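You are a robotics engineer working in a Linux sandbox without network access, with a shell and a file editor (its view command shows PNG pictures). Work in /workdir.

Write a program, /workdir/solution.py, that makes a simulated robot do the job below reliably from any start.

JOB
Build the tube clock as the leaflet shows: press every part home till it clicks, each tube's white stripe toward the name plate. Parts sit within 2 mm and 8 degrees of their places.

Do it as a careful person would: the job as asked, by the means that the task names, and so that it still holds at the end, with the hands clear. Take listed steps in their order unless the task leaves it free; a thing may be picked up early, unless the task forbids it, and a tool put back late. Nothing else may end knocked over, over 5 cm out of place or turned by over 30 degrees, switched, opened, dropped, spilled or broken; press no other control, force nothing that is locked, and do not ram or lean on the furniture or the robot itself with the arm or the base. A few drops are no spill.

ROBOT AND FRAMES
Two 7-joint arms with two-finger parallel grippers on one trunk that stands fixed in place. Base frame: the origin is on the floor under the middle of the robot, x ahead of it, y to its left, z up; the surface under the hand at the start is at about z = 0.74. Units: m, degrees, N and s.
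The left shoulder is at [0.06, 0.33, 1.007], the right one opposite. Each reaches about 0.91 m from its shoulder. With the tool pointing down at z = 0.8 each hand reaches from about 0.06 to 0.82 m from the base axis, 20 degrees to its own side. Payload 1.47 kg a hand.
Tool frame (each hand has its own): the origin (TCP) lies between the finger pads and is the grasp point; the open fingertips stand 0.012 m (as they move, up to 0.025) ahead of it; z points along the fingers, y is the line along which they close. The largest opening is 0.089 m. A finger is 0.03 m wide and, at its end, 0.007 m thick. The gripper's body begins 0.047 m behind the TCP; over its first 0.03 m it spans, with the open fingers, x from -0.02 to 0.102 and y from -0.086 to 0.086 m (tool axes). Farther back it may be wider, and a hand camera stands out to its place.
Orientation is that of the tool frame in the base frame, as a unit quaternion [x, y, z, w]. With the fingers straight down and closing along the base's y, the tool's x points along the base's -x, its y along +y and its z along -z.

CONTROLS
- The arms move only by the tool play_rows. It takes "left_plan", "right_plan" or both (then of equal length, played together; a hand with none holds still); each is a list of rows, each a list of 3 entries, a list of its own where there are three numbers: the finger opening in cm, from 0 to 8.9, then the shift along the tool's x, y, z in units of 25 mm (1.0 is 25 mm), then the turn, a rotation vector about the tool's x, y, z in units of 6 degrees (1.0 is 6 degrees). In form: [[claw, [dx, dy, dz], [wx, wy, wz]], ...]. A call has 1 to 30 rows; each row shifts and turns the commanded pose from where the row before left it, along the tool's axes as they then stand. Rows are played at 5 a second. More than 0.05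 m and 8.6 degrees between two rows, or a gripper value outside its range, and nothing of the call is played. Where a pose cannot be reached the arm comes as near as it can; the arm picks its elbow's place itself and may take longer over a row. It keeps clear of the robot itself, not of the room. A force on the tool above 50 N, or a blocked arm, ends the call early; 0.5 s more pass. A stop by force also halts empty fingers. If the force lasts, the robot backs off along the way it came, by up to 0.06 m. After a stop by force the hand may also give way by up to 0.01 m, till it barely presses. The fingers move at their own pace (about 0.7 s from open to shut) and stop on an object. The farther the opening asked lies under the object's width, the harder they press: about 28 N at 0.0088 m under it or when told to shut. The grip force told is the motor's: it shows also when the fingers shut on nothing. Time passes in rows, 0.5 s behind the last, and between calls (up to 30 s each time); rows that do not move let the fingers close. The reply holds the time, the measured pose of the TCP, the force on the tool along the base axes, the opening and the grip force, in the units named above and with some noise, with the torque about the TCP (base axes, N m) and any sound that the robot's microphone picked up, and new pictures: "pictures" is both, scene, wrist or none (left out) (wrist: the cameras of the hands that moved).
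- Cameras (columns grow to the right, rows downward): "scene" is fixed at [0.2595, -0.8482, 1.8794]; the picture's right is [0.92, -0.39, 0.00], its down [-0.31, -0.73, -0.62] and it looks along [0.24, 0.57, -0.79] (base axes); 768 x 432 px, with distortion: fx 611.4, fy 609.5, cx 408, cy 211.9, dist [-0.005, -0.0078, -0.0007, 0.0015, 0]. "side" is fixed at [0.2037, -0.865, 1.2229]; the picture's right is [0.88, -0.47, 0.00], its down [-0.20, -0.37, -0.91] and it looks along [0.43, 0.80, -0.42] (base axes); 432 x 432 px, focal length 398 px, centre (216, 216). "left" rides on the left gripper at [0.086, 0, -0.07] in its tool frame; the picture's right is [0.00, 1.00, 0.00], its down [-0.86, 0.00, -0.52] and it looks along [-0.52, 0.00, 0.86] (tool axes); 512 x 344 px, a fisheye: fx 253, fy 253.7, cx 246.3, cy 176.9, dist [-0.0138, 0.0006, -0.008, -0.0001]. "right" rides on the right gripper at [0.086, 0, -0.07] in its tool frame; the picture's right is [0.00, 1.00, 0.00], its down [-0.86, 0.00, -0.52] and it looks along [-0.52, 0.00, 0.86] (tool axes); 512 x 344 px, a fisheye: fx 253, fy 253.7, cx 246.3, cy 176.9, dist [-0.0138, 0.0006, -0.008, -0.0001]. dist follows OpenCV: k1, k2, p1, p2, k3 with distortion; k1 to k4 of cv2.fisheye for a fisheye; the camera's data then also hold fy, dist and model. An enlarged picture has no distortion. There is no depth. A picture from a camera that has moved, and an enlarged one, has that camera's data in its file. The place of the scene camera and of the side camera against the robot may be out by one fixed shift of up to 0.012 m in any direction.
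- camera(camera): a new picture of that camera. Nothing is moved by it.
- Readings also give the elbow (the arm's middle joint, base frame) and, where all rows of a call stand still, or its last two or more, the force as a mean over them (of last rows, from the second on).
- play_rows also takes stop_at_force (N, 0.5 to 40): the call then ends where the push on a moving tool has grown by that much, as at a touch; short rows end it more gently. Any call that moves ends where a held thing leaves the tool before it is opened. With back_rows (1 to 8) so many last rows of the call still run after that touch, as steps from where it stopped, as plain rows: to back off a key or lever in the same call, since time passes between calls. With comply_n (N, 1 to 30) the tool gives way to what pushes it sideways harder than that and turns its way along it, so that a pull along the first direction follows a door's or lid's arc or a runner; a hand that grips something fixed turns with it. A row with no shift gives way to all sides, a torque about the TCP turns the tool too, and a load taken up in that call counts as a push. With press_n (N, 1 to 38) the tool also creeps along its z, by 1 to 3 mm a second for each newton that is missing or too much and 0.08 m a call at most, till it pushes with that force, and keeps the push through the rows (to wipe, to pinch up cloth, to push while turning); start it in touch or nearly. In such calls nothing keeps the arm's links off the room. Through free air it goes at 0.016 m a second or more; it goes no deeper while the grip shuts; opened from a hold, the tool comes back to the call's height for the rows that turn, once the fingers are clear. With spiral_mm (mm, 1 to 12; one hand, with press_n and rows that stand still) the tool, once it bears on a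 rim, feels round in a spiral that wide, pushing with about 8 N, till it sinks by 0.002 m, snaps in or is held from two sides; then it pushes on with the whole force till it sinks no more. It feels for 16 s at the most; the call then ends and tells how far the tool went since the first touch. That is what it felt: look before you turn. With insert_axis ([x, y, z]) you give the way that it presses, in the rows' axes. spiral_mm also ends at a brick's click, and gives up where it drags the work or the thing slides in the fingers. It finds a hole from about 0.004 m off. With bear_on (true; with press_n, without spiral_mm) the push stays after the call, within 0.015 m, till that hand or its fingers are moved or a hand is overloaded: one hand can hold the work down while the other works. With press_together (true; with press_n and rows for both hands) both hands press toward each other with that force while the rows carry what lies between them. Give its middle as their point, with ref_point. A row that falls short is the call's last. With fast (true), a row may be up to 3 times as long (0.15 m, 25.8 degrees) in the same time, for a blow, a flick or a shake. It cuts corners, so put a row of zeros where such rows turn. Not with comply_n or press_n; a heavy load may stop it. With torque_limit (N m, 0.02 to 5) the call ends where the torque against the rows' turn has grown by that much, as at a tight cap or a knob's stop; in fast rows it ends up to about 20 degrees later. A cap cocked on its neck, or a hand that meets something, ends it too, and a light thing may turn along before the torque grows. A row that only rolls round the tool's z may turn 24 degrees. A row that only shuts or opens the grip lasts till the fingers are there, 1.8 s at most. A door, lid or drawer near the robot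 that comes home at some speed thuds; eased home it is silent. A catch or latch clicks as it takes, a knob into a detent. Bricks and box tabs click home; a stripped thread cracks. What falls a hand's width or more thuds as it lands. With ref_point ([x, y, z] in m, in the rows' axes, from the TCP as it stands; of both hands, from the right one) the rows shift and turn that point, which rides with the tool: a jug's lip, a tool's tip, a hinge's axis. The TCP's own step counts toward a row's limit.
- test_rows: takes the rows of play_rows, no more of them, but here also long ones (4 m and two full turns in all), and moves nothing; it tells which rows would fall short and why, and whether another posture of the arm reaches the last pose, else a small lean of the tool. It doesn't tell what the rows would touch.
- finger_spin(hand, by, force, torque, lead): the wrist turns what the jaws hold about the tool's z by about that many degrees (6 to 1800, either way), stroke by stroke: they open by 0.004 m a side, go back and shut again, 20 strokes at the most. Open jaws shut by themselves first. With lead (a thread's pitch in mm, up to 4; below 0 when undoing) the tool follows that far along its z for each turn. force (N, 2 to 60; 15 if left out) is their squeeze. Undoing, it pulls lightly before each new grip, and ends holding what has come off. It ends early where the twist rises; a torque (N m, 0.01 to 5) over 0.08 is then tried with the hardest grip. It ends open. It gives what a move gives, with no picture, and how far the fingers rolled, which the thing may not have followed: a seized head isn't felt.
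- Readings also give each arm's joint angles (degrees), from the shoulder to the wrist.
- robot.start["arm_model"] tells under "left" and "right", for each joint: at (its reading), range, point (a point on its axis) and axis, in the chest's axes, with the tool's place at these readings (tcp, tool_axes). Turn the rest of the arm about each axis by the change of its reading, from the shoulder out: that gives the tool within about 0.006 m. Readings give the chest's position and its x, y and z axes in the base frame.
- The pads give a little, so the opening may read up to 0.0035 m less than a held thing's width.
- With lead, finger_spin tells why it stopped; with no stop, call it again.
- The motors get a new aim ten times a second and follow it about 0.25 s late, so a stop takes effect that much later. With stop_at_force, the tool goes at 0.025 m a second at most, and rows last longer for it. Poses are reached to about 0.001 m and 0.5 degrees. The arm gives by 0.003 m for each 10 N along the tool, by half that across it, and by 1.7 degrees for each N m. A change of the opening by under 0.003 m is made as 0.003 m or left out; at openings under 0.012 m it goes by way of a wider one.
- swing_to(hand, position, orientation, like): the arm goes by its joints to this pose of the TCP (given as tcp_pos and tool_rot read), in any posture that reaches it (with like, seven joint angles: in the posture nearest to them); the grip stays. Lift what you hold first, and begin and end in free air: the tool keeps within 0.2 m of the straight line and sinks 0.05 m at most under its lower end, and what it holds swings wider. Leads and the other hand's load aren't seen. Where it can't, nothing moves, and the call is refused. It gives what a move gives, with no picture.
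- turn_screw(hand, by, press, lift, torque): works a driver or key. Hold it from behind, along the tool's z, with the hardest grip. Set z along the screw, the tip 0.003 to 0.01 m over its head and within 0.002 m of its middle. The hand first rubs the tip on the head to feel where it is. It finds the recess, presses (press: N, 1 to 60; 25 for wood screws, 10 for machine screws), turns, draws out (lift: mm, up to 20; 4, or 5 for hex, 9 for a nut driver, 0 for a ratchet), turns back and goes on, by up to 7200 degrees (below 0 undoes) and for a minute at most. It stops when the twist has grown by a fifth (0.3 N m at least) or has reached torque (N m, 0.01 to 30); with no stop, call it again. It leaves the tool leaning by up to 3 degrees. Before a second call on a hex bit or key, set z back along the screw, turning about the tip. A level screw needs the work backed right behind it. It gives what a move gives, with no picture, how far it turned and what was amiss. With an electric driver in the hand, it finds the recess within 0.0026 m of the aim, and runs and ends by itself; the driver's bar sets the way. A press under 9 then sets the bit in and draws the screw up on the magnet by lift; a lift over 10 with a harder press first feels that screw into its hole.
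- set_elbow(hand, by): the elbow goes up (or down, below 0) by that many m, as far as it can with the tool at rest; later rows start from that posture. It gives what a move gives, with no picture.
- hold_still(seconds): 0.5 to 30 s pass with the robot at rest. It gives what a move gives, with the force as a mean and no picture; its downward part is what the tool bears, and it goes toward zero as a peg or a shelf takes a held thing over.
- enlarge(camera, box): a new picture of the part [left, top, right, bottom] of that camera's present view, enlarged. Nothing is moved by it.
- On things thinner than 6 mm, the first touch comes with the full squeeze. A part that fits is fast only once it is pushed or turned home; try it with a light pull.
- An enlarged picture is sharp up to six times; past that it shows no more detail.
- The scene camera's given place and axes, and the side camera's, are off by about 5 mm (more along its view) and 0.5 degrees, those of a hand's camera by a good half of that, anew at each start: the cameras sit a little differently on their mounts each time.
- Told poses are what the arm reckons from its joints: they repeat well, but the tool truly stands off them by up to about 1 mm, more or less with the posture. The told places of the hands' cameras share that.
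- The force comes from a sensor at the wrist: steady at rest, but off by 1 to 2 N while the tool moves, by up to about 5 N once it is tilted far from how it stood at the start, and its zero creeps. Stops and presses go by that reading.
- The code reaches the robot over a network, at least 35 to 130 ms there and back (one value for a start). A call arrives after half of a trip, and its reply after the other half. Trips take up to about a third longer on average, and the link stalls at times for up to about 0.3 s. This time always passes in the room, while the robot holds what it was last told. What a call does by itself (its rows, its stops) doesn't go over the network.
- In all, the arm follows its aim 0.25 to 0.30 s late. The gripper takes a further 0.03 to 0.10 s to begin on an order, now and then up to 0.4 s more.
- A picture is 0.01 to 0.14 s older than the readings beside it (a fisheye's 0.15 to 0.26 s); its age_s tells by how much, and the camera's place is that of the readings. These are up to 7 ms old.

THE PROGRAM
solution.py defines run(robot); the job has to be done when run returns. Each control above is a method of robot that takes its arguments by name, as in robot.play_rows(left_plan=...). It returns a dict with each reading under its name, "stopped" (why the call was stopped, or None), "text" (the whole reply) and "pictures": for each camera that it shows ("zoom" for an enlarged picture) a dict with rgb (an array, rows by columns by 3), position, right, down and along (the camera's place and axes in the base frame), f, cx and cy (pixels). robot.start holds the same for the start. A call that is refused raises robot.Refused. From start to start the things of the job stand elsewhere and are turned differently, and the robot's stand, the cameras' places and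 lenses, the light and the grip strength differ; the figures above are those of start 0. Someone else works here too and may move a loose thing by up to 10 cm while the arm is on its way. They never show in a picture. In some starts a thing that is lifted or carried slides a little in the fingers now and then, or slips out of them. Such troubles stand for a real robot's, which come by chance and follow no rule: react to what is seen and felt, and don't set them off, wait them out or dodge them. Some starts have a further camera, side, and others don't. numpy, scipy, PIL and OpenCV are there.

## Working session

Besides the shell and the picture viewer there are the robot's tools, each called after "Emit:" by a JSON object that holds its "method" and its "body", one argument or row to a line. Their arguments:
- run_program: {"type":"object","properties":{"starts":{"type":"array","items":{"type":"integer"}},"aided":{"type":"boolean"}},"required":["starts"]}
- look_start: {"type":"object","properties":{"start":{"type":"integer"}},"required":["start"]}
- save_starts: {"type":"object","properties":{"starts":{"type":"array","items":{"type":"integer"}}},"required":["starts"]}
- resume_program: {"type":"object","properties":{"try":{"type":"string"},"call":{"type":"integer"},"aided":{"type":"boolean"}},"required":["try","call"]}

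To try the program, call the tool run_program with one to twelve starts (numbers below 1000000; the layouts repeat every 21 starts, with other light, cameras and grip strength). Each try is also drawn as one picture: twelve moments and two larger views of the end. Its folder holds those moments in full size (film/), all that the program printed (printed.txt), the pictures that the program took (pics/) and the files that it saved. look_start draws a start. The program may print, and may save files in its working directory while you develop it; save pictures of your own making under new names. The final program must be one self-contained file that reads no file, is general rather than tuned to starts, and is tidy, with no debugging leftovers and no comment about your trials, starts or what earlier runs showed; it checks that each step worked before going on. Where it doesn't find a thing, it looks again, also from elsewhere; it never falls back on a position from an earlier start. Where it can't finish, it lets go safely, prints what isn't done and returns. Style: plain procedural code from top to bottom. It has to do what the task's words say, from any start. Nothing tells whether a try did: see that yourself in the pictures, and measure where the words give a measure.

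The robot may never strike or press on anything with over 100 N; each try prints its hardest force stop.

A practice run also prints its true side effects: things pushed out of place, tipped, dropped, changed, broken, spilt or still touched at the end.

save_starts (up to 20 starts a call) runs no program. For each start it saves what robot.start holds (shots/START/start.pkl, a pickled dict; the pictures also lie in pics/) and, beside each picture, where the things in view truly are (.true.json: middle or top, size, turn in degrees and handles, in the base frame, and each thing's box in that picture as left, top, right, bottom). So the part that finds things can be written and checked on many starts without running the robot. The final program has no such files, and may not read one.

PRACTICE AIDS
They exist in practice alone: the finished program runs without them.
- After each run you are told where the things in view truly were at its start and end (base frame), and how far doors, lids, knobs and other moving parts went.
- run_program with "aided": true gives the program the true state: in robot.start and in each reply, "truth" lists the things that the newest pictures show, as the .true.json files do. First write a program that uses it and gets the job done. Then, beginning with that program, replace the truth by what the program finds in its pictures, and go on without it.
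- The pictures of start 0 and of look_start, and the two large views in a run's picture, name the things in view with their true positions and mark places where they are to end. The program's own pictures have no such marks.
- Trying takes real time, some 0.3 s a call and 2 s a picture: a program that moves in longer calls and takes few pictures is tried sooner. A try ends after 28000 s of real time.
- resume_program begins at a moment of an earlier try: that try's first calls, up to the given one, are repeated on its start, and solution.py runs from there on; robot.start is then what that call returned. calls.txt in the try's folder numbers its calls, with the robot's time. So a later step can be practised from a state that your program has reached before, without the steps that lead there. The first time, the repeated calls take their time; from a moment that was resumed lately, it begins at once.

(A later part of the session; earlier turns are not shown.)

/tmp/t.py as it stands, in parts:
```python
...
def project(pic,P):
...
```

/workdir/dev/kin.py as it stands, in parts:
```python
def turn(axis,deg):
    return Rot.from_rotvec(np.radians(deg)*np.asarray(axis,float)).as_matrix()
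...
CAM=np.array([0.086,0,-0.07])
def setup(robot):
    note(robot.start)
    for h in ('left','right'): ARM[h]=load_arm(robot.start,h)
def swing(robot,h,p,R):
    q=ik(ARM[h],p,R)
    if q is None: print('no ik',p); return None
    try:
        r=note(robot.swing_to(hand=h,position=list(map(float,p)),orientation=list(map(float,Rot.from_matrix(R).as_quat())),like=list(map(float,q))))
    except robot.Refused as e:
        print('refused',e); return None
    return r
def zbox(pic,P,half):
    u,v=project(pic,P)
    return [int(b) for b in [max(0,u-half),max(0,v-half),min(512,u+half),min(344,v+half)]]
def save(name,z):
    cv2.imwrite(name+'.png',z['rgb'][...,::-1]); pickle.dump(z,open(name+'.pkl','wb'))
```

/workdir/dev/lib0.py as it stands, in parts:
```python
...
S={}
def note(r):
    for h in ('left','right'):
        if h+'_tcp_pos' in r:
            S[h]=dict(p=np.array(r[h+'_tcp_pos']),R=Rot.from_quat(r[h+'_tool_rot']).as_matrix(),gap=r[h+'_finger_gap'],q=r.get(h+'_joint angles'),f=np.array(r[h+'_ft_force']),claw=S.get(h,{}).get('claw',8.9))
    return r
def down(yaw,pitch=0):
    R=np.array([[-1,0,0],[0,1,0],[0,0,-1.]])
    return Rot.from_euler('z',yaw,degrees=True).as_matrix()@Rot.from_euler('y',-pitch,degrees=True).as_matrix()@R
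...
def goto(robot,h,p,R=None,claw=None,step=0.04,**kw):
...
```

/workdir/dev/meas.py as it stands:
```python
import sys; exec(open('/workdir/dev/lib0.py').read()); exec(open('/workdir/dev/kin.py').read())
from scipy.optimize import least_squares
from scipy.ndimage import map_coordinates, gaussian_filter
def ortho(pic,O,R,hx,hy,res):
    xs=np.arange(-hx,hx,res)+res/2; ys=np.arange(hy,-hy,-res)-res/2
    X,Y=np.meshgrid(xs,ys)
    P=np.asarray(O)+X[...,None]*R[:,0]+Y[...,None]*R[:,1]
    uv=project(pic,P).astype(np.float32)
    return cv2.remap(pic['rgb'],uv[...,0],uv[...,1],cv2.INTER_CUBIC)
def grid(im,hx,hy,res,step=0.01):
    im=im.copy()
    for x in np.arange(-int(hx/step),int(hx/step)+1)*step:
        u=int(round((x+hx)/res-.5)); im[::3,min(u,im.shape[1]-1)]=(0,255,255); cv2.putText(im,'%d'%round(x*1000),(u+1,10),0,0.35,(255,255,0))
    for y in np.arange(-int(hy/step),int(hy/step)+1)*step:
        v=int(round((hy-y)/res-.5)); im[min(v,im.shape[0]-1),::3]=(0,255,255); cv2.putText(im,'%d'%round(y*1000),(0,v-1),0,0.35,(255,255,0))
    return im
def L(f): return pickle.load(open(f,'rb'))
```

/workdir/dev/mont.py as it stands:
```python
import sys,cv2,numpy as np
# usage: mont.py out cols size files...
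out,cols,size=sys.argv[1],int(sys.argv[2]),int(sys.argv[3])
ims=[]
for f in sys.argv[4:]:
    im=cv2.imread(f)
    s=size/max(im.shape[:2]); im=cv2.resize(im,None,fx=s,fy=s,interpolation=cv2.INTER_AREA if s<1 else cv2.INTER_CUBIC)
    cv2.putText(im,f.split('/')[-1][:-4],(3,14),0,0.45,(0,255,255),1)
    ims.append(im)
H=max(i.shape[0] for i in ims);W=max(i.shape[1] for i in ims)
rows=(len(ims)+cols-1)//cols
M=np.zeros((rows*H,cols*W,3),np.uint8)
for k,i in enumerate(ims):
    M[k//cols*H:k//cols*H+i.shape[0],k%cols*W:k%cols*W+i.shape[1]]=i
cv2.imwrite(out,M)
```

View /workdir/v/a.png

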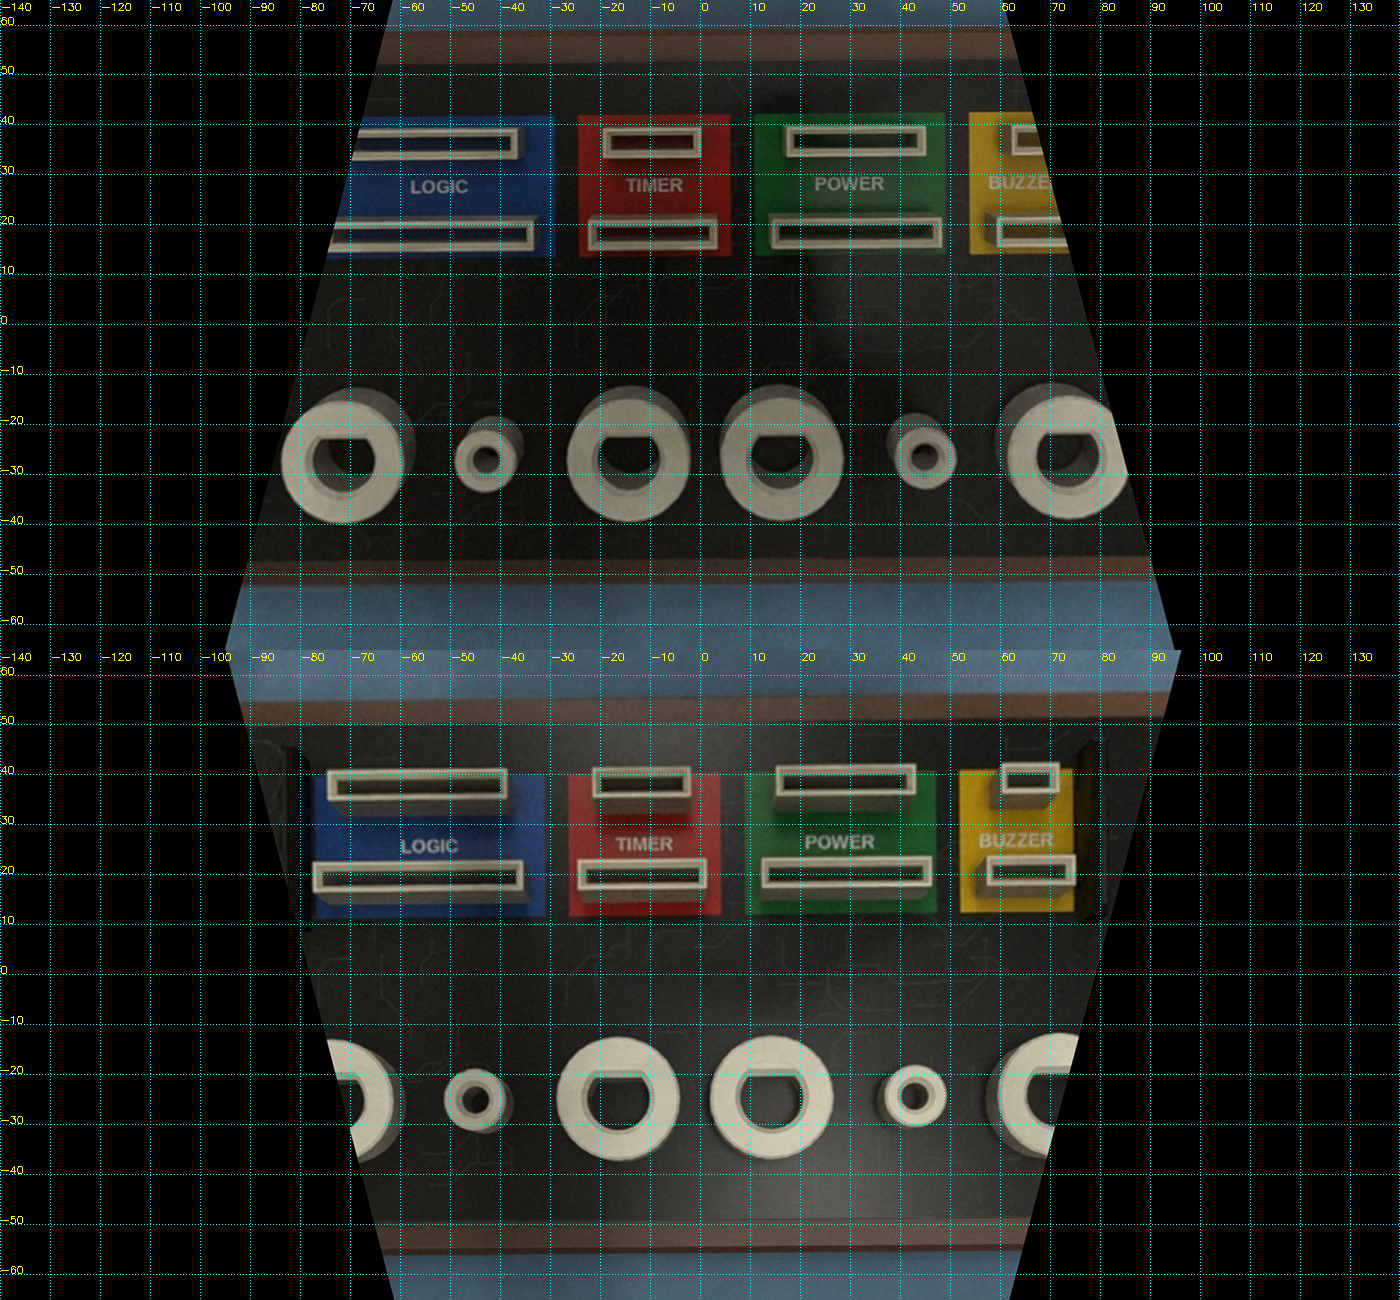

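```bash
cd /workdir; cat >> dev/meas.py <<'EOF'
def circle(c,r,n,sign=1):
    a=np.arange(n)*2*np.pi/n+0.1
    o=np.stack([np.cos(a),np.sin(a),0*a],1)
    return np.asarray(c)+r*o,np.stack([-np.sin(a),np.cos(a),0*a],1),o*sign
def rect(c,hx,hy,n=6,m=3,sign=1,frac=0.8):
    P=[];T=[];O=[]
    for s in (-1,1):
        for t in np.linspace(-frac,frac,n): P.append([t*hx,s*hy,0]);T.append([1,0,0]);O.append([0,s,0])
        for t in np.linspace(-frac,frac,m): P.append([s*hx,t*hy,0]);T.append([0,1,0]);O.append([s,0,0])
    return np.asarray(c)+np.array(P),np.array(T,float),np.array(O,float)*sign
def cat(l): return [np.concatenate(x) for x in zip(*l)]
def find_edges(img,pic,P,T,O,reach):
    uv=project(pic,P); t=project(pic,P+1e-4*T)-uv; o=project(pic,P+1e-4*O)-uv
    t/=np.linalg.norm(t,axis=1)[:,None]; n=np.stack([t[:,1],-t[:,0]],1); n*=np.sign((n*o).sum(1))[:,None]
    s=np.arange(-reach-1,reach+1.01,0.5)
    prof=0
    for k in (-1.5,0,1.5):
        g=uv[:,None]+s[None,:,None]*n[:,None]+k*t[:,None]
        prof=prof+map_coordinates(img,[g[...,1],g[...,0]],order=1,cval=np.nan)
    d=(prof[:,:-2]-prof[:,2:])/3
    ok=np.isfinite(d).all(1); d=np.nan_to_num(d)
    i=d[:,1:-1].argmax(1)+1; r=np.arange(len(d))
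    a,b,c=d[r,i-1],d[r,i],d[r,i+1]
    ok&=(b>=a)&(b>=c)
    off=s[1:-1][i]+0.25*(a-c)/np.minimum(a-2*b+c,-1e-6)
    return uv+off[:,None]*n,n,b*ok
RC=np.array([[0,1,0],[-0.857,0,-0.515],[-0.515,0,0.857]])
def fixcam(pic,e):
    R=np.array([pic['right'],pic['down'],pic['along']]).T
    R2=R@cv2.Rodrigues(np.array(e[3:6]))[0]
    return dict(pic,position=pic['position']+R@e[:3],right=R2[:,0],down=R2[:,1],along=R2[:,2])
EOF
cat > /tmp/a.py <<'EOF'
exec(open('/workdir/dev/meas.py').read())
import glob
names=[f for f in sorted(glob.glob('runs/007_start0/*.pkl')) if '/f' not in f]
Z=[L(f) for f in names]
G=[gaussian_filter(z['rgb'].min(2).astype(float),0.7) for z in Z]
par=dict(x1=15,x2=43,x3=71,x4=101,yr=-26,R=12,r=6,zr=30,zl=30,zh=29,yf=18.5,yb=36.5,hw=2.9,
  mL=-54,mT=-11,mP=28,mB=63,fL=20.5,fT=12.5,fP=16.5,fB=8.7,bL=17.5,bT=9.5,bP=13.7,bB=5.7,kx=110,ky=26,kz=29,kh=6)
keys=list(par)
def model(v):
    p=dict(zip(keys,v/1000)); l=[]
    for s in (-1,1):
        for k in ('x1','x3','x4'): l.append(circle([s*p[k],p['yr'],p['zr']],p['R'],24))
        l.append(circle([s*p['x2'],p['yr'],p['zl']],p['r'],16))
        l.append(rect([s*p['kx'],p['ky'],p['kz']],p['kh'],p['kh'],4,4,frac=.6))
    for m in 'LTPB':
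        l.append(rect([p['m'+m],p['yf'],p['zh']],p['f'+m],p['hw']))
        l.append(rect([p['m'+m],p['yb'],p['zh']],p['b'+m],p['hw']))
    return cat(l)
v0=np.array(list(par.values()),float)
n=len(Z)
x=np.r_[0,0,0,np.zeros(6),v0,np.zeros(3*n)]
def world(x):
    P,T,O=model(x[9:9+len(v0)]); R=turn([0,0,1],171.4+x[2])
    return P@R.T+[0.509+x[0]/1000,-0.105+x[1]/1000,0.74],T@R.T,O@R.T
def cam(x,i):
    c=fixcam(Z[i],x[3:9]/1000); c['position']=c['position']+x[9+len(v0)+3*i:][:3]/1000; return c
for reach in (3,2,1.5,1,0.7,0.5,0.5):
    P,T,O=world(x)
    E=[find_edges(G[i],cam(x,i),P,T,O,max(2,reach/1000*Z[i]['f']/0.17)) for i in range(n)]
    def res(x):
        P=world(x)[0]; r=[]
        for i,(uv,nn,w) in enumerate(E):
            ok=w>6
            r.append(((project(cam(x,i),P[ok])-uv[ok])*nn[ok]).sum(1)*170/Z[i]['f']/0.15)
        return np.concatenate(r+[x[3:6]/3,x[6:9]/5,(x[9:9+len(v0)]-v0)/(reach<1.6 and 5 or .2),x[9+len(v0):]/0.1,[(x[9+4]+26)*10]])
    s=least_squares(res,x,loss='soft_l1',max_nfev=8); x=s.x
    print(reach,np.median(np.abs(s.fun))*.15,np.round(x[:9],2))
print({k:round(float(a),2) for k,a in zip(keys,x[9:])})
print(np.round(x[9+len(v0):].reshape(-1,3),2))
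pickle.dump(([cam(x,i) for i in range(n)],names,[0.509+x[0]/1000,-0.105+x[1]/1000,0.74],171.4+x[2],x[3:9]/1000),open('/tmp/ba.pkl','wb'))
EOF
time python3 /tmp/a.py
```

```text
3 0.32705559085961616 [-0.05 -0.43  0.   -0.6  -0.49  0.74  0.05 -0.06 -0.  ]
2 0.08798370480683888 [-0.01 -0.71  0.01 -0.89 -0.63  0.76  0.07 -0.04  0.02]
1.5 0.07319003851709852 [ 0.06 -0.81  0.03 -1.01 -0.62  0.88  0.13  0.18  0.22]
1 0.07038415689564824 [ 0.02 -0.93  0.02 -1.36  0.1   0.14  0.71  1.84  1.15]
0.7 0.06977004983033473 [ 0.02 -0.93  0.01 -1.38  0.04  0.19  0.58  1.87  1.28]
0.5 0.06849680296249563 [ 0.01 -0.93  0.01 -1.37  0.07  0.18  0.67  1.83  1.28]
0.5 0.06847746763599183 [ 0.01 -0.93  0.01 -1.37  0.07  0.18  0.67  1.83  1.29]
{'x1': 14.98, 'x2': 42.96, 'x3': 70.93, 'x4': 100.91, 'yr': -26.0, 'R': 12.0, 'r': 6.01, 'zr': 31.56, 'zl': 31.55, 'zh': 31.18, 'yf': 17.92, 'yb': 35.92, 'hw': 3.06, 'mL': -53.95, 'mT': -10.0, 'mP': 29.94, 'mB': 65.95, 'fL': 20.73, 'fT': 12.72, 'fP': 16.73, 'fB': 8.71, 'bL': 17.73, 'bT': 9.73, 'bP': 13.72, 'bB': 5.72, 'kx': 108.0, 'ky': 27.0, 'kz': 30.02, 'kh': 6.38}
[[-0.01 -0.06  0.04]
 [-0.04 -0.04  0.01]
 [-0.09 -0.02  0.22]
 [-0.13 -0.08  0.07]
 [-0.17  0.09 -0.12]
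 [-0.2   0.04 -0.23]
 [-0.06  0.08 -0.24]
 [-0.07  0.06 -0.33]
 [ 0.15 -0.34 -0.03]
 [ 0.38 -0.07  0.12]
 [ 0.5   0.01  0.37]
 [ 0.29  0.17 -0.08]
 [-0.12 -0.01  0.06]
 [-0.04  0.01  0.01]
 [-0.01 -0.13  0.03]
 [-0.06  0.   -0.01]
 [ 0.26 -0.11 -0.1 ]
 [ 0.05  0.04 -0.1 ]
 [ 0.12  0.11  0.13]
 [-0.04  0.07  0.07]
 [ 0.02 -0.18  0.1 ]
 [ 0.2   0.09 -0.11]]
real	0m8.154s
user	0m11.138s
sys	0m0.196s
```

```bash
cd /workdir; cat > /tmp/a.py <<'EOF'
exec(open('/workdir/dev/meas.py').read())
C,names,O,yaw,e=L('/tmp/ba.pkl')
C={n.split('/')[-1][:-4]:c for n,c in zip(names,C)}
Rp=turn([0,0,1],yaw)
rows=[]
for z in (0.023,0.032,0.040):
  ims=[]
  for n in ('t02','t12','t22','o3a'):
    im=ortho(C[n],O+Rp@[0.09,0.03,z],Rp,0.042,0.032,0.0002)
    im=(255*(im/255.)**0.5).astype(np.uint8)
    ims.append(grid(im,0.042,0.032,0.0002))
  rows.append(np.hstack(ims))
cv2.imwrite('v/a.png',np.vstack(rows)[...,::-1])
EOF
python3 /tmp/a.py
```

```text
(no output)
```

View /workdir/v/a.png

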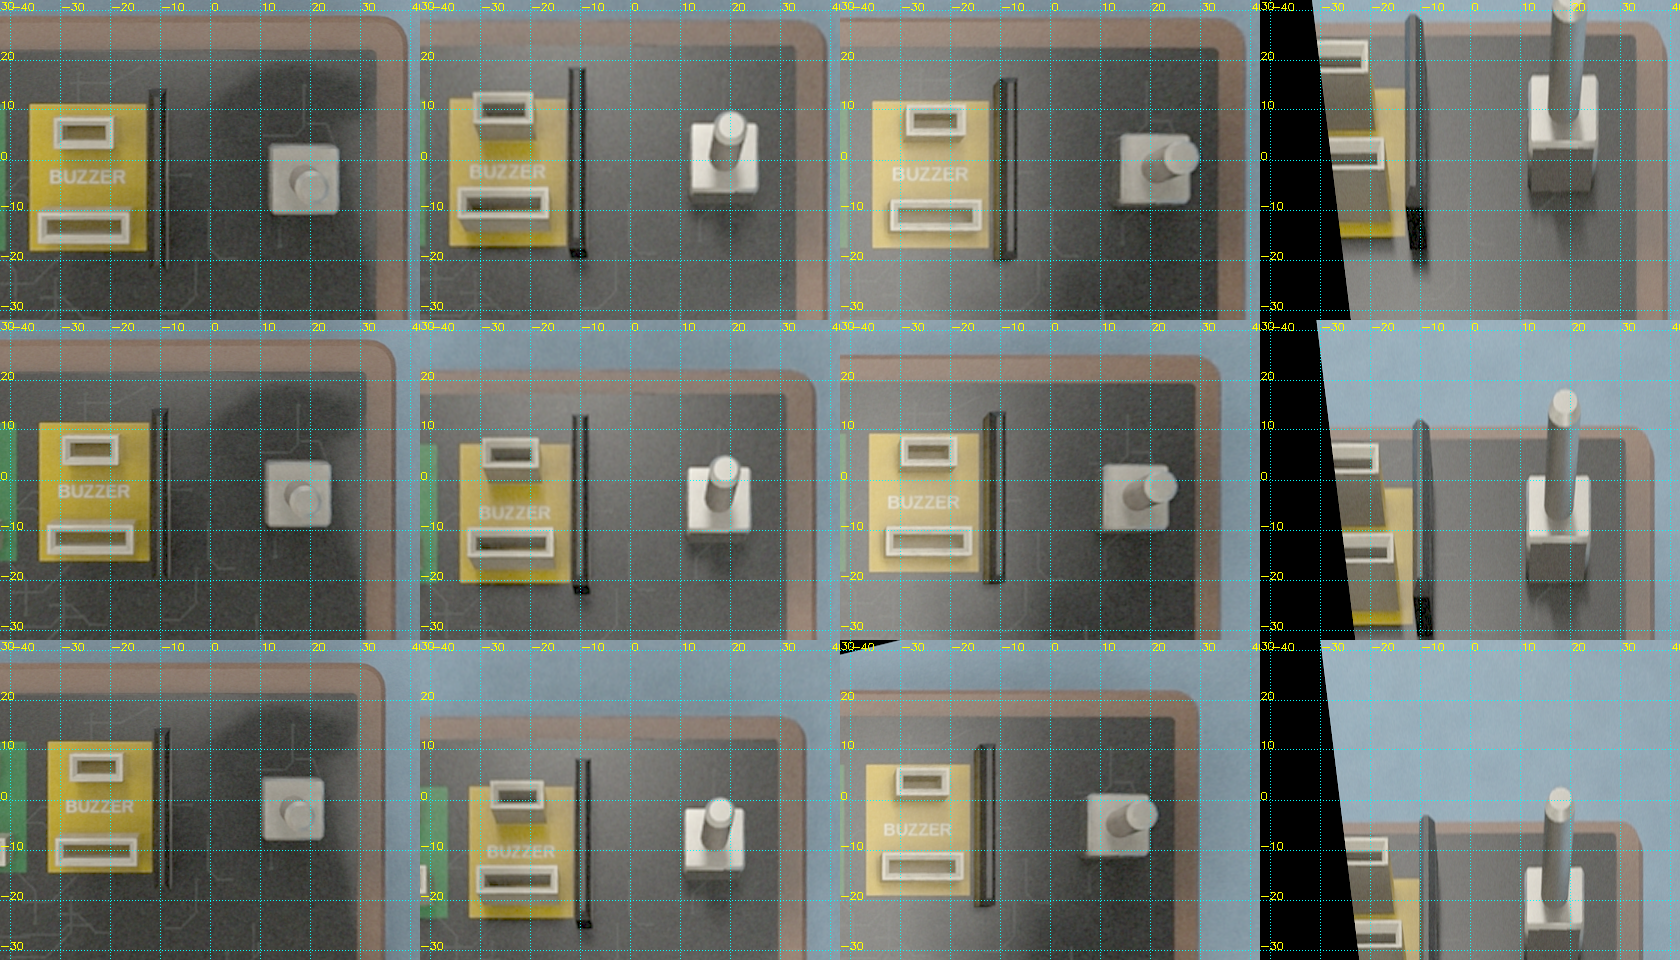

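```bash
cd /workdir; cat dev/lib0.py dev/kin.py > solution.py; cat >> solution.py <<'EOF'
def still(robot,h,claw,n=1,**kw):
    S[h]['claw']=claw
    return note(robot.play_rows(**{h+'_plan':[[claw,[0,0,0],[0,0,0]]]*n},**kw))
def peek(robot,h,P,half,name):
    pic=robot.camera(camera=h)['pictures'][h]
    save(name,robot.enlarge(camera=h,box=zbox(pic,P,half))['pictures']['zoom'])
def run(robot):
    setup(robot)
    h='left'
    swing(robot,'right',[0.4,-0.3,1.0],down(180))
    swing(robot,h,[0.42,0.2,0.85],down(180))
    for c in (8.9,6,4,2.2,0):
        still(robot,h,c,2)
        goto(robot,h,[0.42,0.2,0.775],down(180))
        r=goto(robot,h,[0.42,0.2,0.745],down(180),step=0.002,stop_at_force=3)
        print(c,r['left_finger_gap'],r['left_tcp_pos'],r['left_ft_force'],r['stopped'])
        r=still(robot,h,c,3)
        print(c,r['left_finger_gap'],r['left_tcp_pos'],r['left_ft_force'],r['stopped'])
        goto(robot,h,[0.42,0.2,0.80],down(180))
    print(r['text'])
    # observer: right hand looks along +y
    Q=np.array([0.5,0.1,1.0])
    swing(robot,'right',Q+[0,-0.19,-0.03],down(90,70))
    print(S['right'])
    swing(robot,h,Q,down(90))
    for c in (8.9,4,2.2,0):
        still(robot,h,c,3); peek(robot,'right',Q+[0,0,0.05],100,f'g{int(c)}')
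    swing(robot,h,Q,down(180)); still(robot,h,2.2,3); peek(robot,'right',Q+[0,0,0.05],130,'gside')
    T={}
    for t in robot.start['truth']: T.setdefault(t['name'],[]).append(t)
    for name,z,op in (('timer module',0.767,4),('logic module',0.767,4),('power module',0.767,4),('buzzer module',0.767,4),('brass knob',0.768,4),('glow tube',0.795,4)):
        t=min(T[name],key=lambda t:t['centre'][0]); p=np.array(t['centre']); p[2]=z
        yaw=t['yaw']%180+90
        R=down(yaw)
        swing(robot,h,p+[0,0,0.08],R); still(robot,h,op,2)
        goto(robot,h,p,R); r=still(robot,h,0,1); r=still(robot,h,0,2)
        print(name,r['left_finger_gap'],r['left_grip_force'],r['left_tcp_pos'],r['left_ft_force'])
        goto(robot,h,p+[0,0,0.08],R)
        n=name.split()[0]
        peek(robot,h,S[h]['p']+[0,0,-0.025],55,n+'_own')
        swing(robot,h,Q+[0,0,0.05],down(180,0)); still(robot,h,0,2); peek(robot,'right',Q+[0,0,0.025],43,n+'_a')
        swing(robot,h,Q+[0,0,0.05],down(270,0)); still(robot,h,0,2); peek(robot,'right',Q+[0,0,0.025],43,n+'_b')
        swing(robot,h,Q+[0,0.02,0.05],down(270,50)); r=still(robot,h,0,2); peek(robot,'right',S[h]['p']+S[h]['R'][:,2]*0.025,43,n+'_c')
        print(r['left_finger_gap'],r['left_grip_force'],r['left_ft_force'])
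        swing(robot,h,p+[0,0,0.08],R); goto(robot,h,p+[0,0,0.0005],R); still(robot,h,op,1);goto(robot,h,p+[0,0,0.08],R)
EOF
```

```text
(no output)
```

Emit:
{"method": "run_program", "body": {
  "starts": [0],
  "aided": true
}}

```text
start 0: the program ran to its end; ended at 200 s after 189 calls; force stops 0; side effects: none; picture: runs/008_start0/film.png
truly, at the start (base frame, m): clock plinth middle [0.509, -0.105, 0.76], turned 171.0 degrees; logic module middle [0.586, 0.33, 0.748], turned 147.0 degrees; timer module middle [0.495, 0.333, 0.748], turned -121.0 degrees; power module middle [0.576, 0.217, 0.75], turned 42.0 degrees; buzzer module middle [0.646, 0.057, 0.749], turned -125.0 degrees; smoked hood middle [0.537, -0.404, 0.753], turned 123.0 degrees; brass knob middle [0.805, 0.215, 0.748], turned 93.0 degrees; brass knob middle [0.577, 0.026, 0.748], turned -66.0 degrees; dot lamp middle [0.751, 0.018, 0.762], turned 46.0 degrees; dot lamp middle [0.695, -0.495, 0.762], turned 112.0 degrees; glow tube middle [0.747, 0.193, 0.771], turned 167.0 degrees; glow tube middle [0.6, 0.157, 0.771], turned 21.0 degrees; glow tube middle [0.724, -0.157, 0.771], turned 3.0 degrees; glow tube middle [0.777, -0.327, 0.771], turned -5.0 degrees; glow tube middle [0.748, -0.27, 0.771], turned -137.0 degrees; glow tube middle [0.602, -0.228, 0.771], turned 122.0 degrees
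truly, at the end (base frame, m): clock plinth middle [0.509, -0.105, 0.76], turned 171.0 degrees; logic module middle [0.564, 0.347, 0.748], turned -32.0 degrees; timer module middle [0.495, 0.333, 0.748], turned -122.0 degrees; power module middle [0.576, 0.217, 0.75], turned 42.0 degrees; buzzer module middle [0.645, 0.054, 0.749], turned -125.0 degrees; smoked hood middle [0.537, -0.404, 0.753], turned 123.0 degrees; brass knob middle [0.805, 0.215, 0.748], turned 93.0 degrees; brass knob middle [0.576, 0.025, 0.748], turned -67.0 degrees; dot lamp middle [0.751, 0.018, 0.762], turned 46.0 degrees; dot lamp middle [0.695, -0.495, 0.762], turned 112.0 degrees; glow tube middle [0.747, 0.193, 0.771], turned 167.0 degrees; glow tube middle [0.598, 0.156, 0.771], turned 21.0 degrees; glow tube middle [0.724, -0.157, 0.771], turned 3.0 degrees; glow tube middle [0.777, -0.327, 0.771], turned -5.0 degrees; glow tube middle [0.748, -0.27, 0.771], turned -137.0 degrees; glow tube middle [0.602, -0.228, 0.771], turned 122.0 degrees
, 0.7645] [0.3, 0.0, 0.9] stopped in row 8 (left hand): the force on the tool changed by as much as was asked; the commanded pose now lies on the row's line, as far along as the tool got
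4 0.0399 [0.4197, 0.2, 0.7645] [0.1, -0.1, 0.6] None
2.2 0.0219 [0.42, 0.1999, 0.7654] [0.4, 0.1, 0.6] stopped in row 7 (left hand): the force on the tool changed by as much as was asked; the commanded pose now lies on the row's line, as far along as the tool got
2.2 0.0219 [0.42, 0.1999, 0.7655] [0.4, 0.2, 0.5] None
0 0.0 [0.4205, 0.1992, 0.7645] [0.1, 0.2, 0.2] stopped in row 7 (left hand): the force on the tool changed by as much as was asked; the commanded pose now lies on the row's line, as far along as the tool got
0 0.0 [0.4207, 0.1993, 0.7645] [0.3, 0.2, 0.4] None
time: 39.8
left_tcp_pos: [0.4207, 0.1993, 0.7645]
left_tool_rot: [1.0, 0.002, -0.002, -0.001]
left_ft_force: [0.3, 0.2, 0.4]
left_mean force: [0.07, 0.01, 0.33]
left_wrist_torque: [-0.03, 0.03, 0.0]
left_finger_gap: 0.0
left_grip_force: 22.6
left_joint angles: [19.7, 8.3, 0.2, 146.8, 0.0, 25.2, 20.1]
left_elbow: [0.149, 0.298, 1.2889]
right_tcp_pos: [0.4, -0.2998, 1.0003]
right_tool_rot: [1.0, 0.0, 0.002, 0.0]
right_ft_force: [0.2, -0.1, -0.1]
right_mean force: [0.13, -0.07, -0.09]
right_wrist_torque: [0.01, 0.04, 0.01]
right_finger_gap: 0.0887
right_grip_force: 0.0
right_joint angles: [5.1, -26.4, 0.0, 136.7, -0.1, 69.6, 5.2]
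right_elbow: [-0.023, -0.3369, 1.2931]
left joints allow a turn about the tool's z of: [200.0, -160.0]
chest position: [0.0001, -0.0, 1.007]
chest axes: [[1.0, 0.0, 0.0], [0.0, 1.0, 0.0], [0.0, 0.0, 1.0]]
{'p': array([ 0.5005, -0.0901,  0.9702]), 'R': array([[-1.17076217e-04, -9.99986992e-01, -5.09931966e-03],
       [-3.41846542e-01, -4.75209361e-03,  9.39743773e-01],
       [-9.39755781e-01,  1.85320644e-03, -3.41841539e-01]]), 'gap': 0.0887, 'q': [3.3, 7.4, 0.5, 127.7, 77.9, 73.5, 47.4], 'f': array([0. , 0.2, 0. ]), 'claw': 8.9}
timer module 0.0284 28.3 [0.4951, 0.3322, 0.7665] [0.2, 0.2, 0.1]
0.0281 27.8 [1.1, -0.5, 0.3]
logic module 0.016 28.0 [0.5871, 0.3304, 0.7683] [-0.5, 0.9, 3.3]
0.0156 28.0 [0.8, -0.4, 0.2]
power module 0.036 27.9 [0.5757, 0.2171, 0.767] [0.3, 0.0, 0.4]
0.036 27.8 [1.1, -0.3, 0.2]
buzzer module 0.0201 28.0 [0.6453, 0.0571, 0.7673] [0.5, 0.0, 0.1]
0.0196 28.0 [0.9, -0.6, 0.2]
brass knob 0.0219 28.1 [0.5771, 0.0261, 0.7676] [0.1, 0.0, 0.1]
0.0219 27.7 [0.8, -0.7, 0.3]
glow tube 0.0189 28.3 [0.6, 0.1569, 0.7951] [0.3, 0.8, 0.0]
0.0184 28.6 [0.5, -0.3, -0.1]
```

```bash
cd /workdir; R=runs/008_start0; head -5 $R/printed.txt | cut -c1-90; python3 dev/mont.py v/a.png 5 330 $R/g8.png $R/g4.png $R/g2.png $R/g0.png $R/gside.png; python3 dev/mont.py v/b.png 6 280 $R/{timer,logic,power,buzzer,brass,glow}_own.png $R/{timer,logic,power,buzzer,brass,glow}_a.png $R/{timer,logic,power,buzzer,brass,glow}_b.png $R/{timer,logic,power,buzzer,brass,glow}_c.png
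```

```text
8.9 0.0887 [0.4198, 0.2, 0.7524] [-0.2, -0.1, 0.6] stopped in row 14 (left hand): the forc
8.9 0.0887 [0.4198, 0.2002, 0.7524] [0.0, -0.3, 0.6] None
6 0.06 [0.4199, 0.1998, 0.7613] [0.0, -0.1, 1.1] stopped in row 10 (left hand): the force 
6 0.06 [0.4199, 0.1998, 0.7613] [0.1, 0.0, 0.6] None
4 0.0399 [0.4196, 0.2, 0.7645] [0.3, 0.0, 0.9] stopped in row 8 (left hand): the force on 
```

View /workdir/v/a.png

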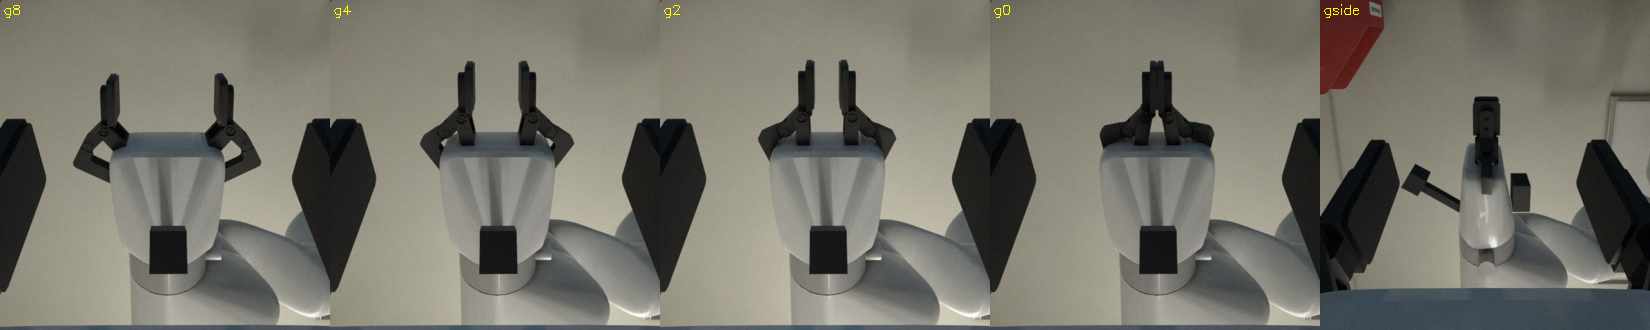

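View /workdir/v/b.png

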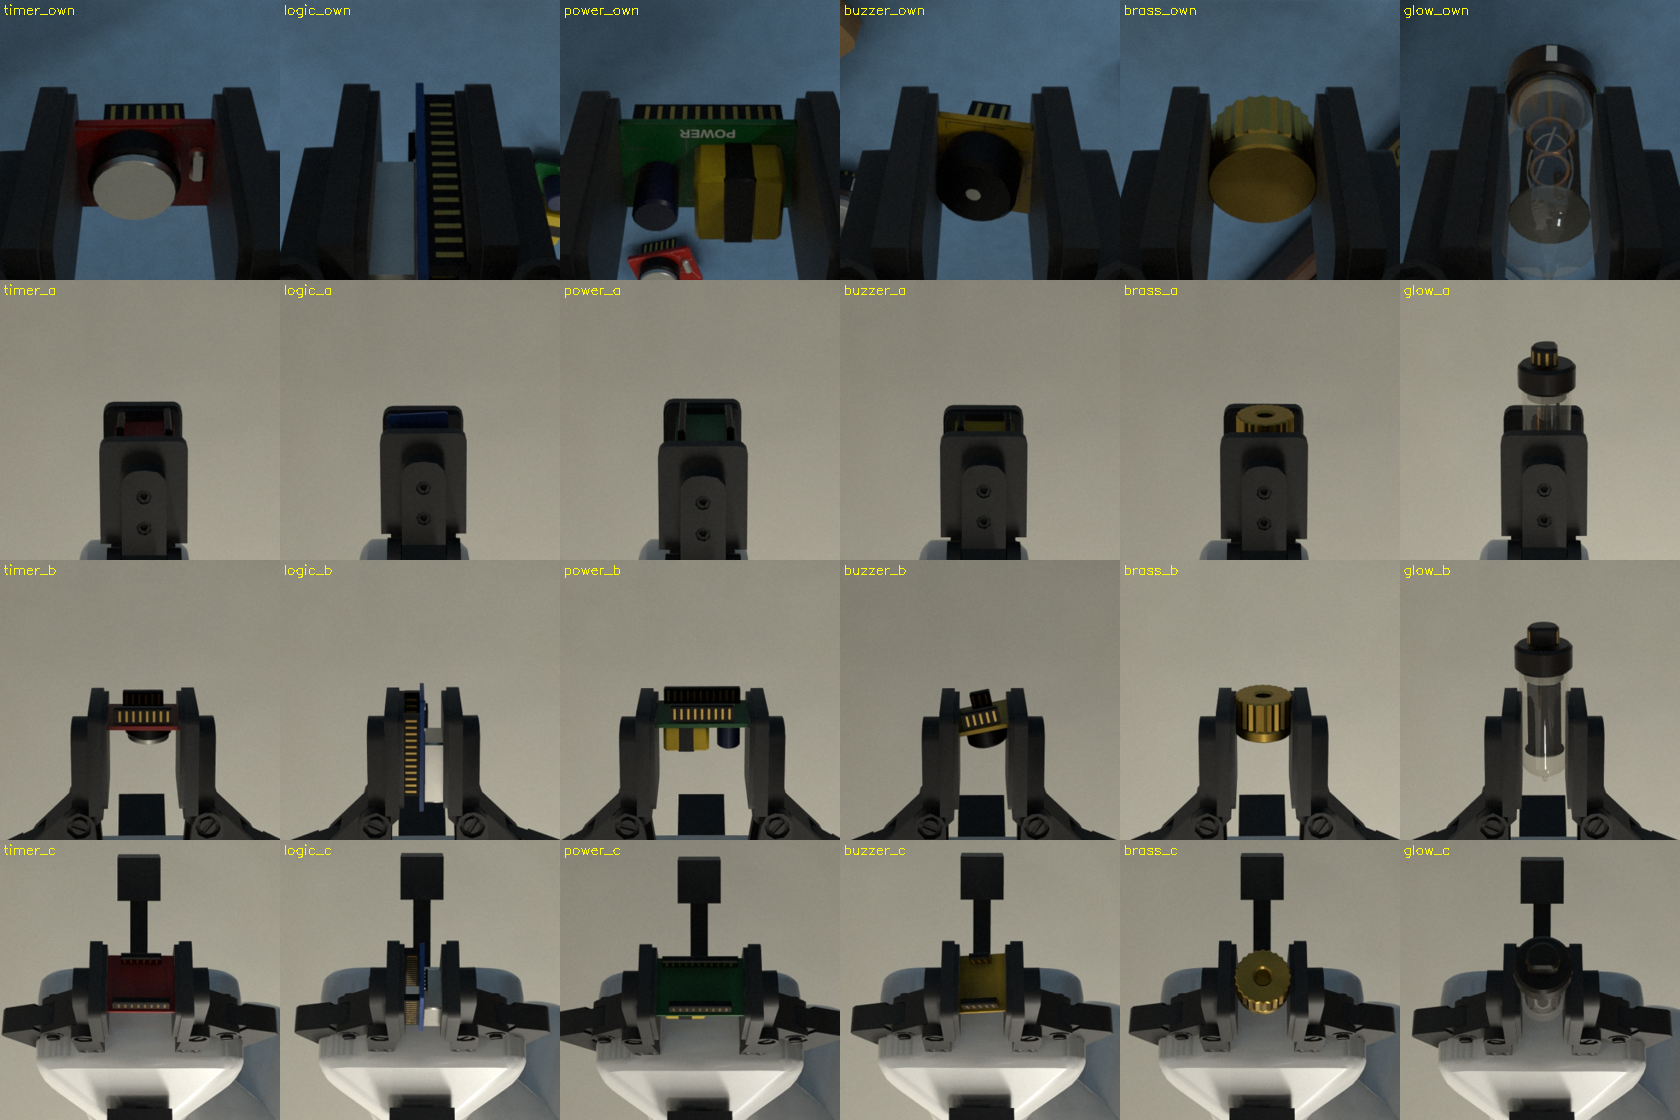

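```bash
cd /workdir; cat >> dev/kin.py <<'EOF'
def still(robot,h,claw,n=1,**kw):
    S[h]['claw']=claw
    return note(robot.play_rows(**{h+'_plan':[[claw,[0,0,0],[0,0,0]]]*n},**kw))
def peek(robot,h,P,half,name,pic=None):
    pic=pic or robot.camera(camera=h)['pictures'][h]
    save(name,robot.enlarge(camera=h,box=zbox(pic,P,half))['pictures']['zoom'])
RC=np.array([[0,1,0],[-0.857,0,-0.515],[-0.515,0,0.857]])
def nominal(robot,h):
    R=S[h]['R']
    return dict(robot.start['pictures'][h],position=S[h]['p']+R@CAM,right=R@RC[0],down=R@RC[1],along=R@RC[2])
EOF
cat dev/lib0.py dev/kin.py > solution.py; cat >> solution.py <<'EOF'
def run(robot):
    setup(robot)
    T={}
    for t in robot.start['truth']: T.setdefault(t['name'],[]).append(t)
    C=np.array([0.509,-0.105,0.76])
    swing(robot,'right',[0.3,-0.5,1.0],down(180))
    h='left'
    for k,yaw in enumerate((0,90,180,270)):
        swing(robot,h,C+[0,0,0.13],down(yaw)); still(robot,h,8.9)
        peek(robot,h,C,150,f'L_plinth_{k}',nominal(robot,h))
    for h,names in (('left',('timer module','logic module','power module','buzzer module','brass knob','glow tube')),('right',('smoked hood','dot lamp'))):
      for name in names:
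        t=min(T[name],key=lambda t:t['centre'][0]); p=np.array(t['centre']); n=name.split()[0]
        for k in range(5):
            R=down(t['yaw']+90*k)
            q=p+[0,0,0.085]-(k==4)*R[:,0]*0.086
            if swing(robot,h,q,R) is None: continue
            still(robot,h,8.9)
            peek(robot,h,p,150 if n=='smoked' else 50,f'{h[0].upper()}_{n}_{k}',nominal(robot,h))
      swing(robot,h,[0.3,0.5 if h=='left' else -0.5,1.0],down(180))
EOF
```

```text
(no output)
```

Emit:
{"method": "run_program", "body": {
  "starts": [0],
  "aided": true
}}

```text
start 0: the program ran to its end; ended at 195 s after 135 calls; force stops 0; side effects: none; picture: runs/009_start0/film.png
truly, at the start (base frame, m): clock plinth middle [0.509, -0.105, 0.76], turned 171.0 degrees; logic module middle [0.586, 0.33, 0.748], turned 147.0 degrees; timer module middle [0.495, 0.333, 0.748], turned -121.0 degrees; power module middle [0.576, 0.217, 0.75], turned 42.0 degrees; buzzer module middle [0.646, 0.057, 0.749], turned -125.0 degrees; smoked hood middle [0.537, -0.404, 0.753], turned 123.0 degrees; brass knob middle [0.805, 0.215, 0.748], turned 93.0 degrees; brass knob middle [0.577, 0.026, 0.748], turned -66.0 degrees; dot lamp middle [0.751, 0.018, 0.762], turned 46.0 degrees; dot lamp middle [0.695, -0.495, 0.762], turned 112.0 degrees; glow tube middle [0.747, 0.193, 0.771], turned 167.0 degrees; glow tube middle [0.6, 0.157, 0.771], turned 21.0 degrees; glow tube middle [0.724, -0.157, 0.771], turned 3.0 degrees; glow tube middle [0.777, -0.327, 0.771], turned -5.0 degrees; glow tube middle [0.748, -0.27, 0.771], turned -137.0 degrees; glow tube middle [0.602, -0.228, 0.771], turned 122.0 degrees
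truly, at the end (base frame, m): clock plinth middle [0.509, -0.105, 0.76], turned 171.0 degrees; logic module middle [0.586, 0.33, 0.748], turned 147.0 degrees; timer module middle [0.495, 0.333, 0.748], turned -121.0 degrees; power module middle [0.576, 0.217, 0.75], turned 42.0 degrees; buzzer module middle [0.646, 0.057, 0.749], turned -125.0 degrees; smoked hood middle [0.537, -0.404, 0.753], turned 123.0 degrees; brass knob middle [0.805, 0.215, 0.748], turned 93.0 degrees; brass knob middle [0.577, 0.026, 0.748], turned -66.0 degrees; dot lamp middle [0.751, 0.018, 0.762], turned 46.0 degrees; dot lamp middle [0.695, -0.495, 0.762], turned 112.0 degrees; glow tube middle [0.747, 0.193, 0.771], turned 167.0 degrees; glow tube middle [0.6, 0.157, 0.771], turned 21.0 degrees; glow tube middle [0.724, -0.157, 0.771], turned 3.0 degrees; glow tube middle [0.777, -0.327, 0.771], turned -5.0 degrees; glow tube middle [0.748, -0.27, 0.771], turned -137.0 degrees; glow tube middle [0.602, -0.228, 0.771], turned 122.0 degrees
```

```bash
cd /workdir; cat >> dev/meas.py <<'EOF'
def plinth_edges():
    l=[]
    for s in (-1,1):
        for x in (15,71,101): l.append(circle([s*x/1000,-.026,.0315],.012,24))
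        l.append(circle([s*.043,-.026,.0315],.006,16))
    for x,n in ((-54,44),(-10,28),(30,36),(66,20)):
        l.append(rect([x/1000,.018,.0311],n/2000-.00128,.00306)); l.append(rect([x/1000,.036,.0311],n/2000-.00428,.00306))
    return cat(l)
def calib(Z,O,yaw):
    G=[gaussian_filter(z['rgb'].min(2).astype(float),0.7) for z in Z]; M=plinth_edges()
    x=np.zeros(10)
    def world(x):
        R=turn([0,0,1],yaw+x[3]); return M[0]@R.T+O+x[:3]/1000,M[1]@R.T,M[2]@R.T
    for reach in (4,3,2,1,0.7,0.5):
        P,T,N=world(x)
        E=[find_edges(g,fixcam(z,x[4:]/1000),P,T,N,max(2,reach/1000*z['f']/0.19)) for g,z in zip(G,Z)]
        def res(x):
            P=world(x)[0]
            return np.concatenate([((project(fixcam(z,x[4:]/1000),P[w>6])-uv[w>6])*n[w>6]).sum(1)*190/z['f']/.15 for z,(uv,n,w) in zip(Z,E)]+[x[4:7]/3,x[7:]/5,[x[2]/.05]])
        s=least_squares(res,x,loss='soft_l1',max_nfev=8); x=s.x
    print(np.median(np.abs(s.fun))*.15,np.round(x,2))
    return x[4:]/1000
EOF
cat > /tmp/a.py <<'EOF'
exec(open('/workdir/dev/meas.py').read())
import glob,json
C,names,O,yaw,eR=L('/tmp/ba.pkl')
eL=calib([L(f) for f in sorted(glob.glob('runs/009_start0/L_plinth*.pkl'))],np.array(O),yaw)
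print(eR,O,yaw)
pickle.dump((eL,eR),open('dev/e0.pkl','wb'))
T={}
for t in json.load(open('shots/0/pics/000_scene.true.json'))['things']: T.setdefault(t['name'].split()[0],[]).append(t)
rows=[]
for n,zs in (('timer',(.0076,.016)),('logic',(.0076,.016)),('power',(.0076,.019)),('buzzer',(.0076,.018))):
    t=min(T[n],key=lambda t:t['centre'][0])
    ims=[]
    for z,k in ((zs[0],4),(zs[1],4),(zs[1],1),(zs[1],3)):
        f=f'runs/009_start0/L_{n}_{k}.pkl'
        im=ortho(fixcam(L(f),eL),t['centre'][:2]+[0.74+z],turn([0,0,1],t['yaw']),0.025,0.016,0.000125)
        ims.append(grid((255*(im/255.)**0.7).astype(np.uint8),0.025,0.016,0.000125,0.005))
    rows.append(np.hstack(ims))
cv2.imwrite('v/a.png',np.vstack(rows)[...,::-1])
EOF
python3 /tmp/a.py
```

```text
0.19601612788587805 [-0.84  3.6  -0.   -0.26  0.21  0.12 -0.84  2.71 -6.12  3.21]
[-1.36954935e-03  6.63925859e-05  1.80056409e-04  6.71043622e-04
  1.83164478e-03  1.28955048e-03] [np.float64(0.5090138905317019), np.float64(-0.10593142268246397), 0.74] 171.40905269555947
```

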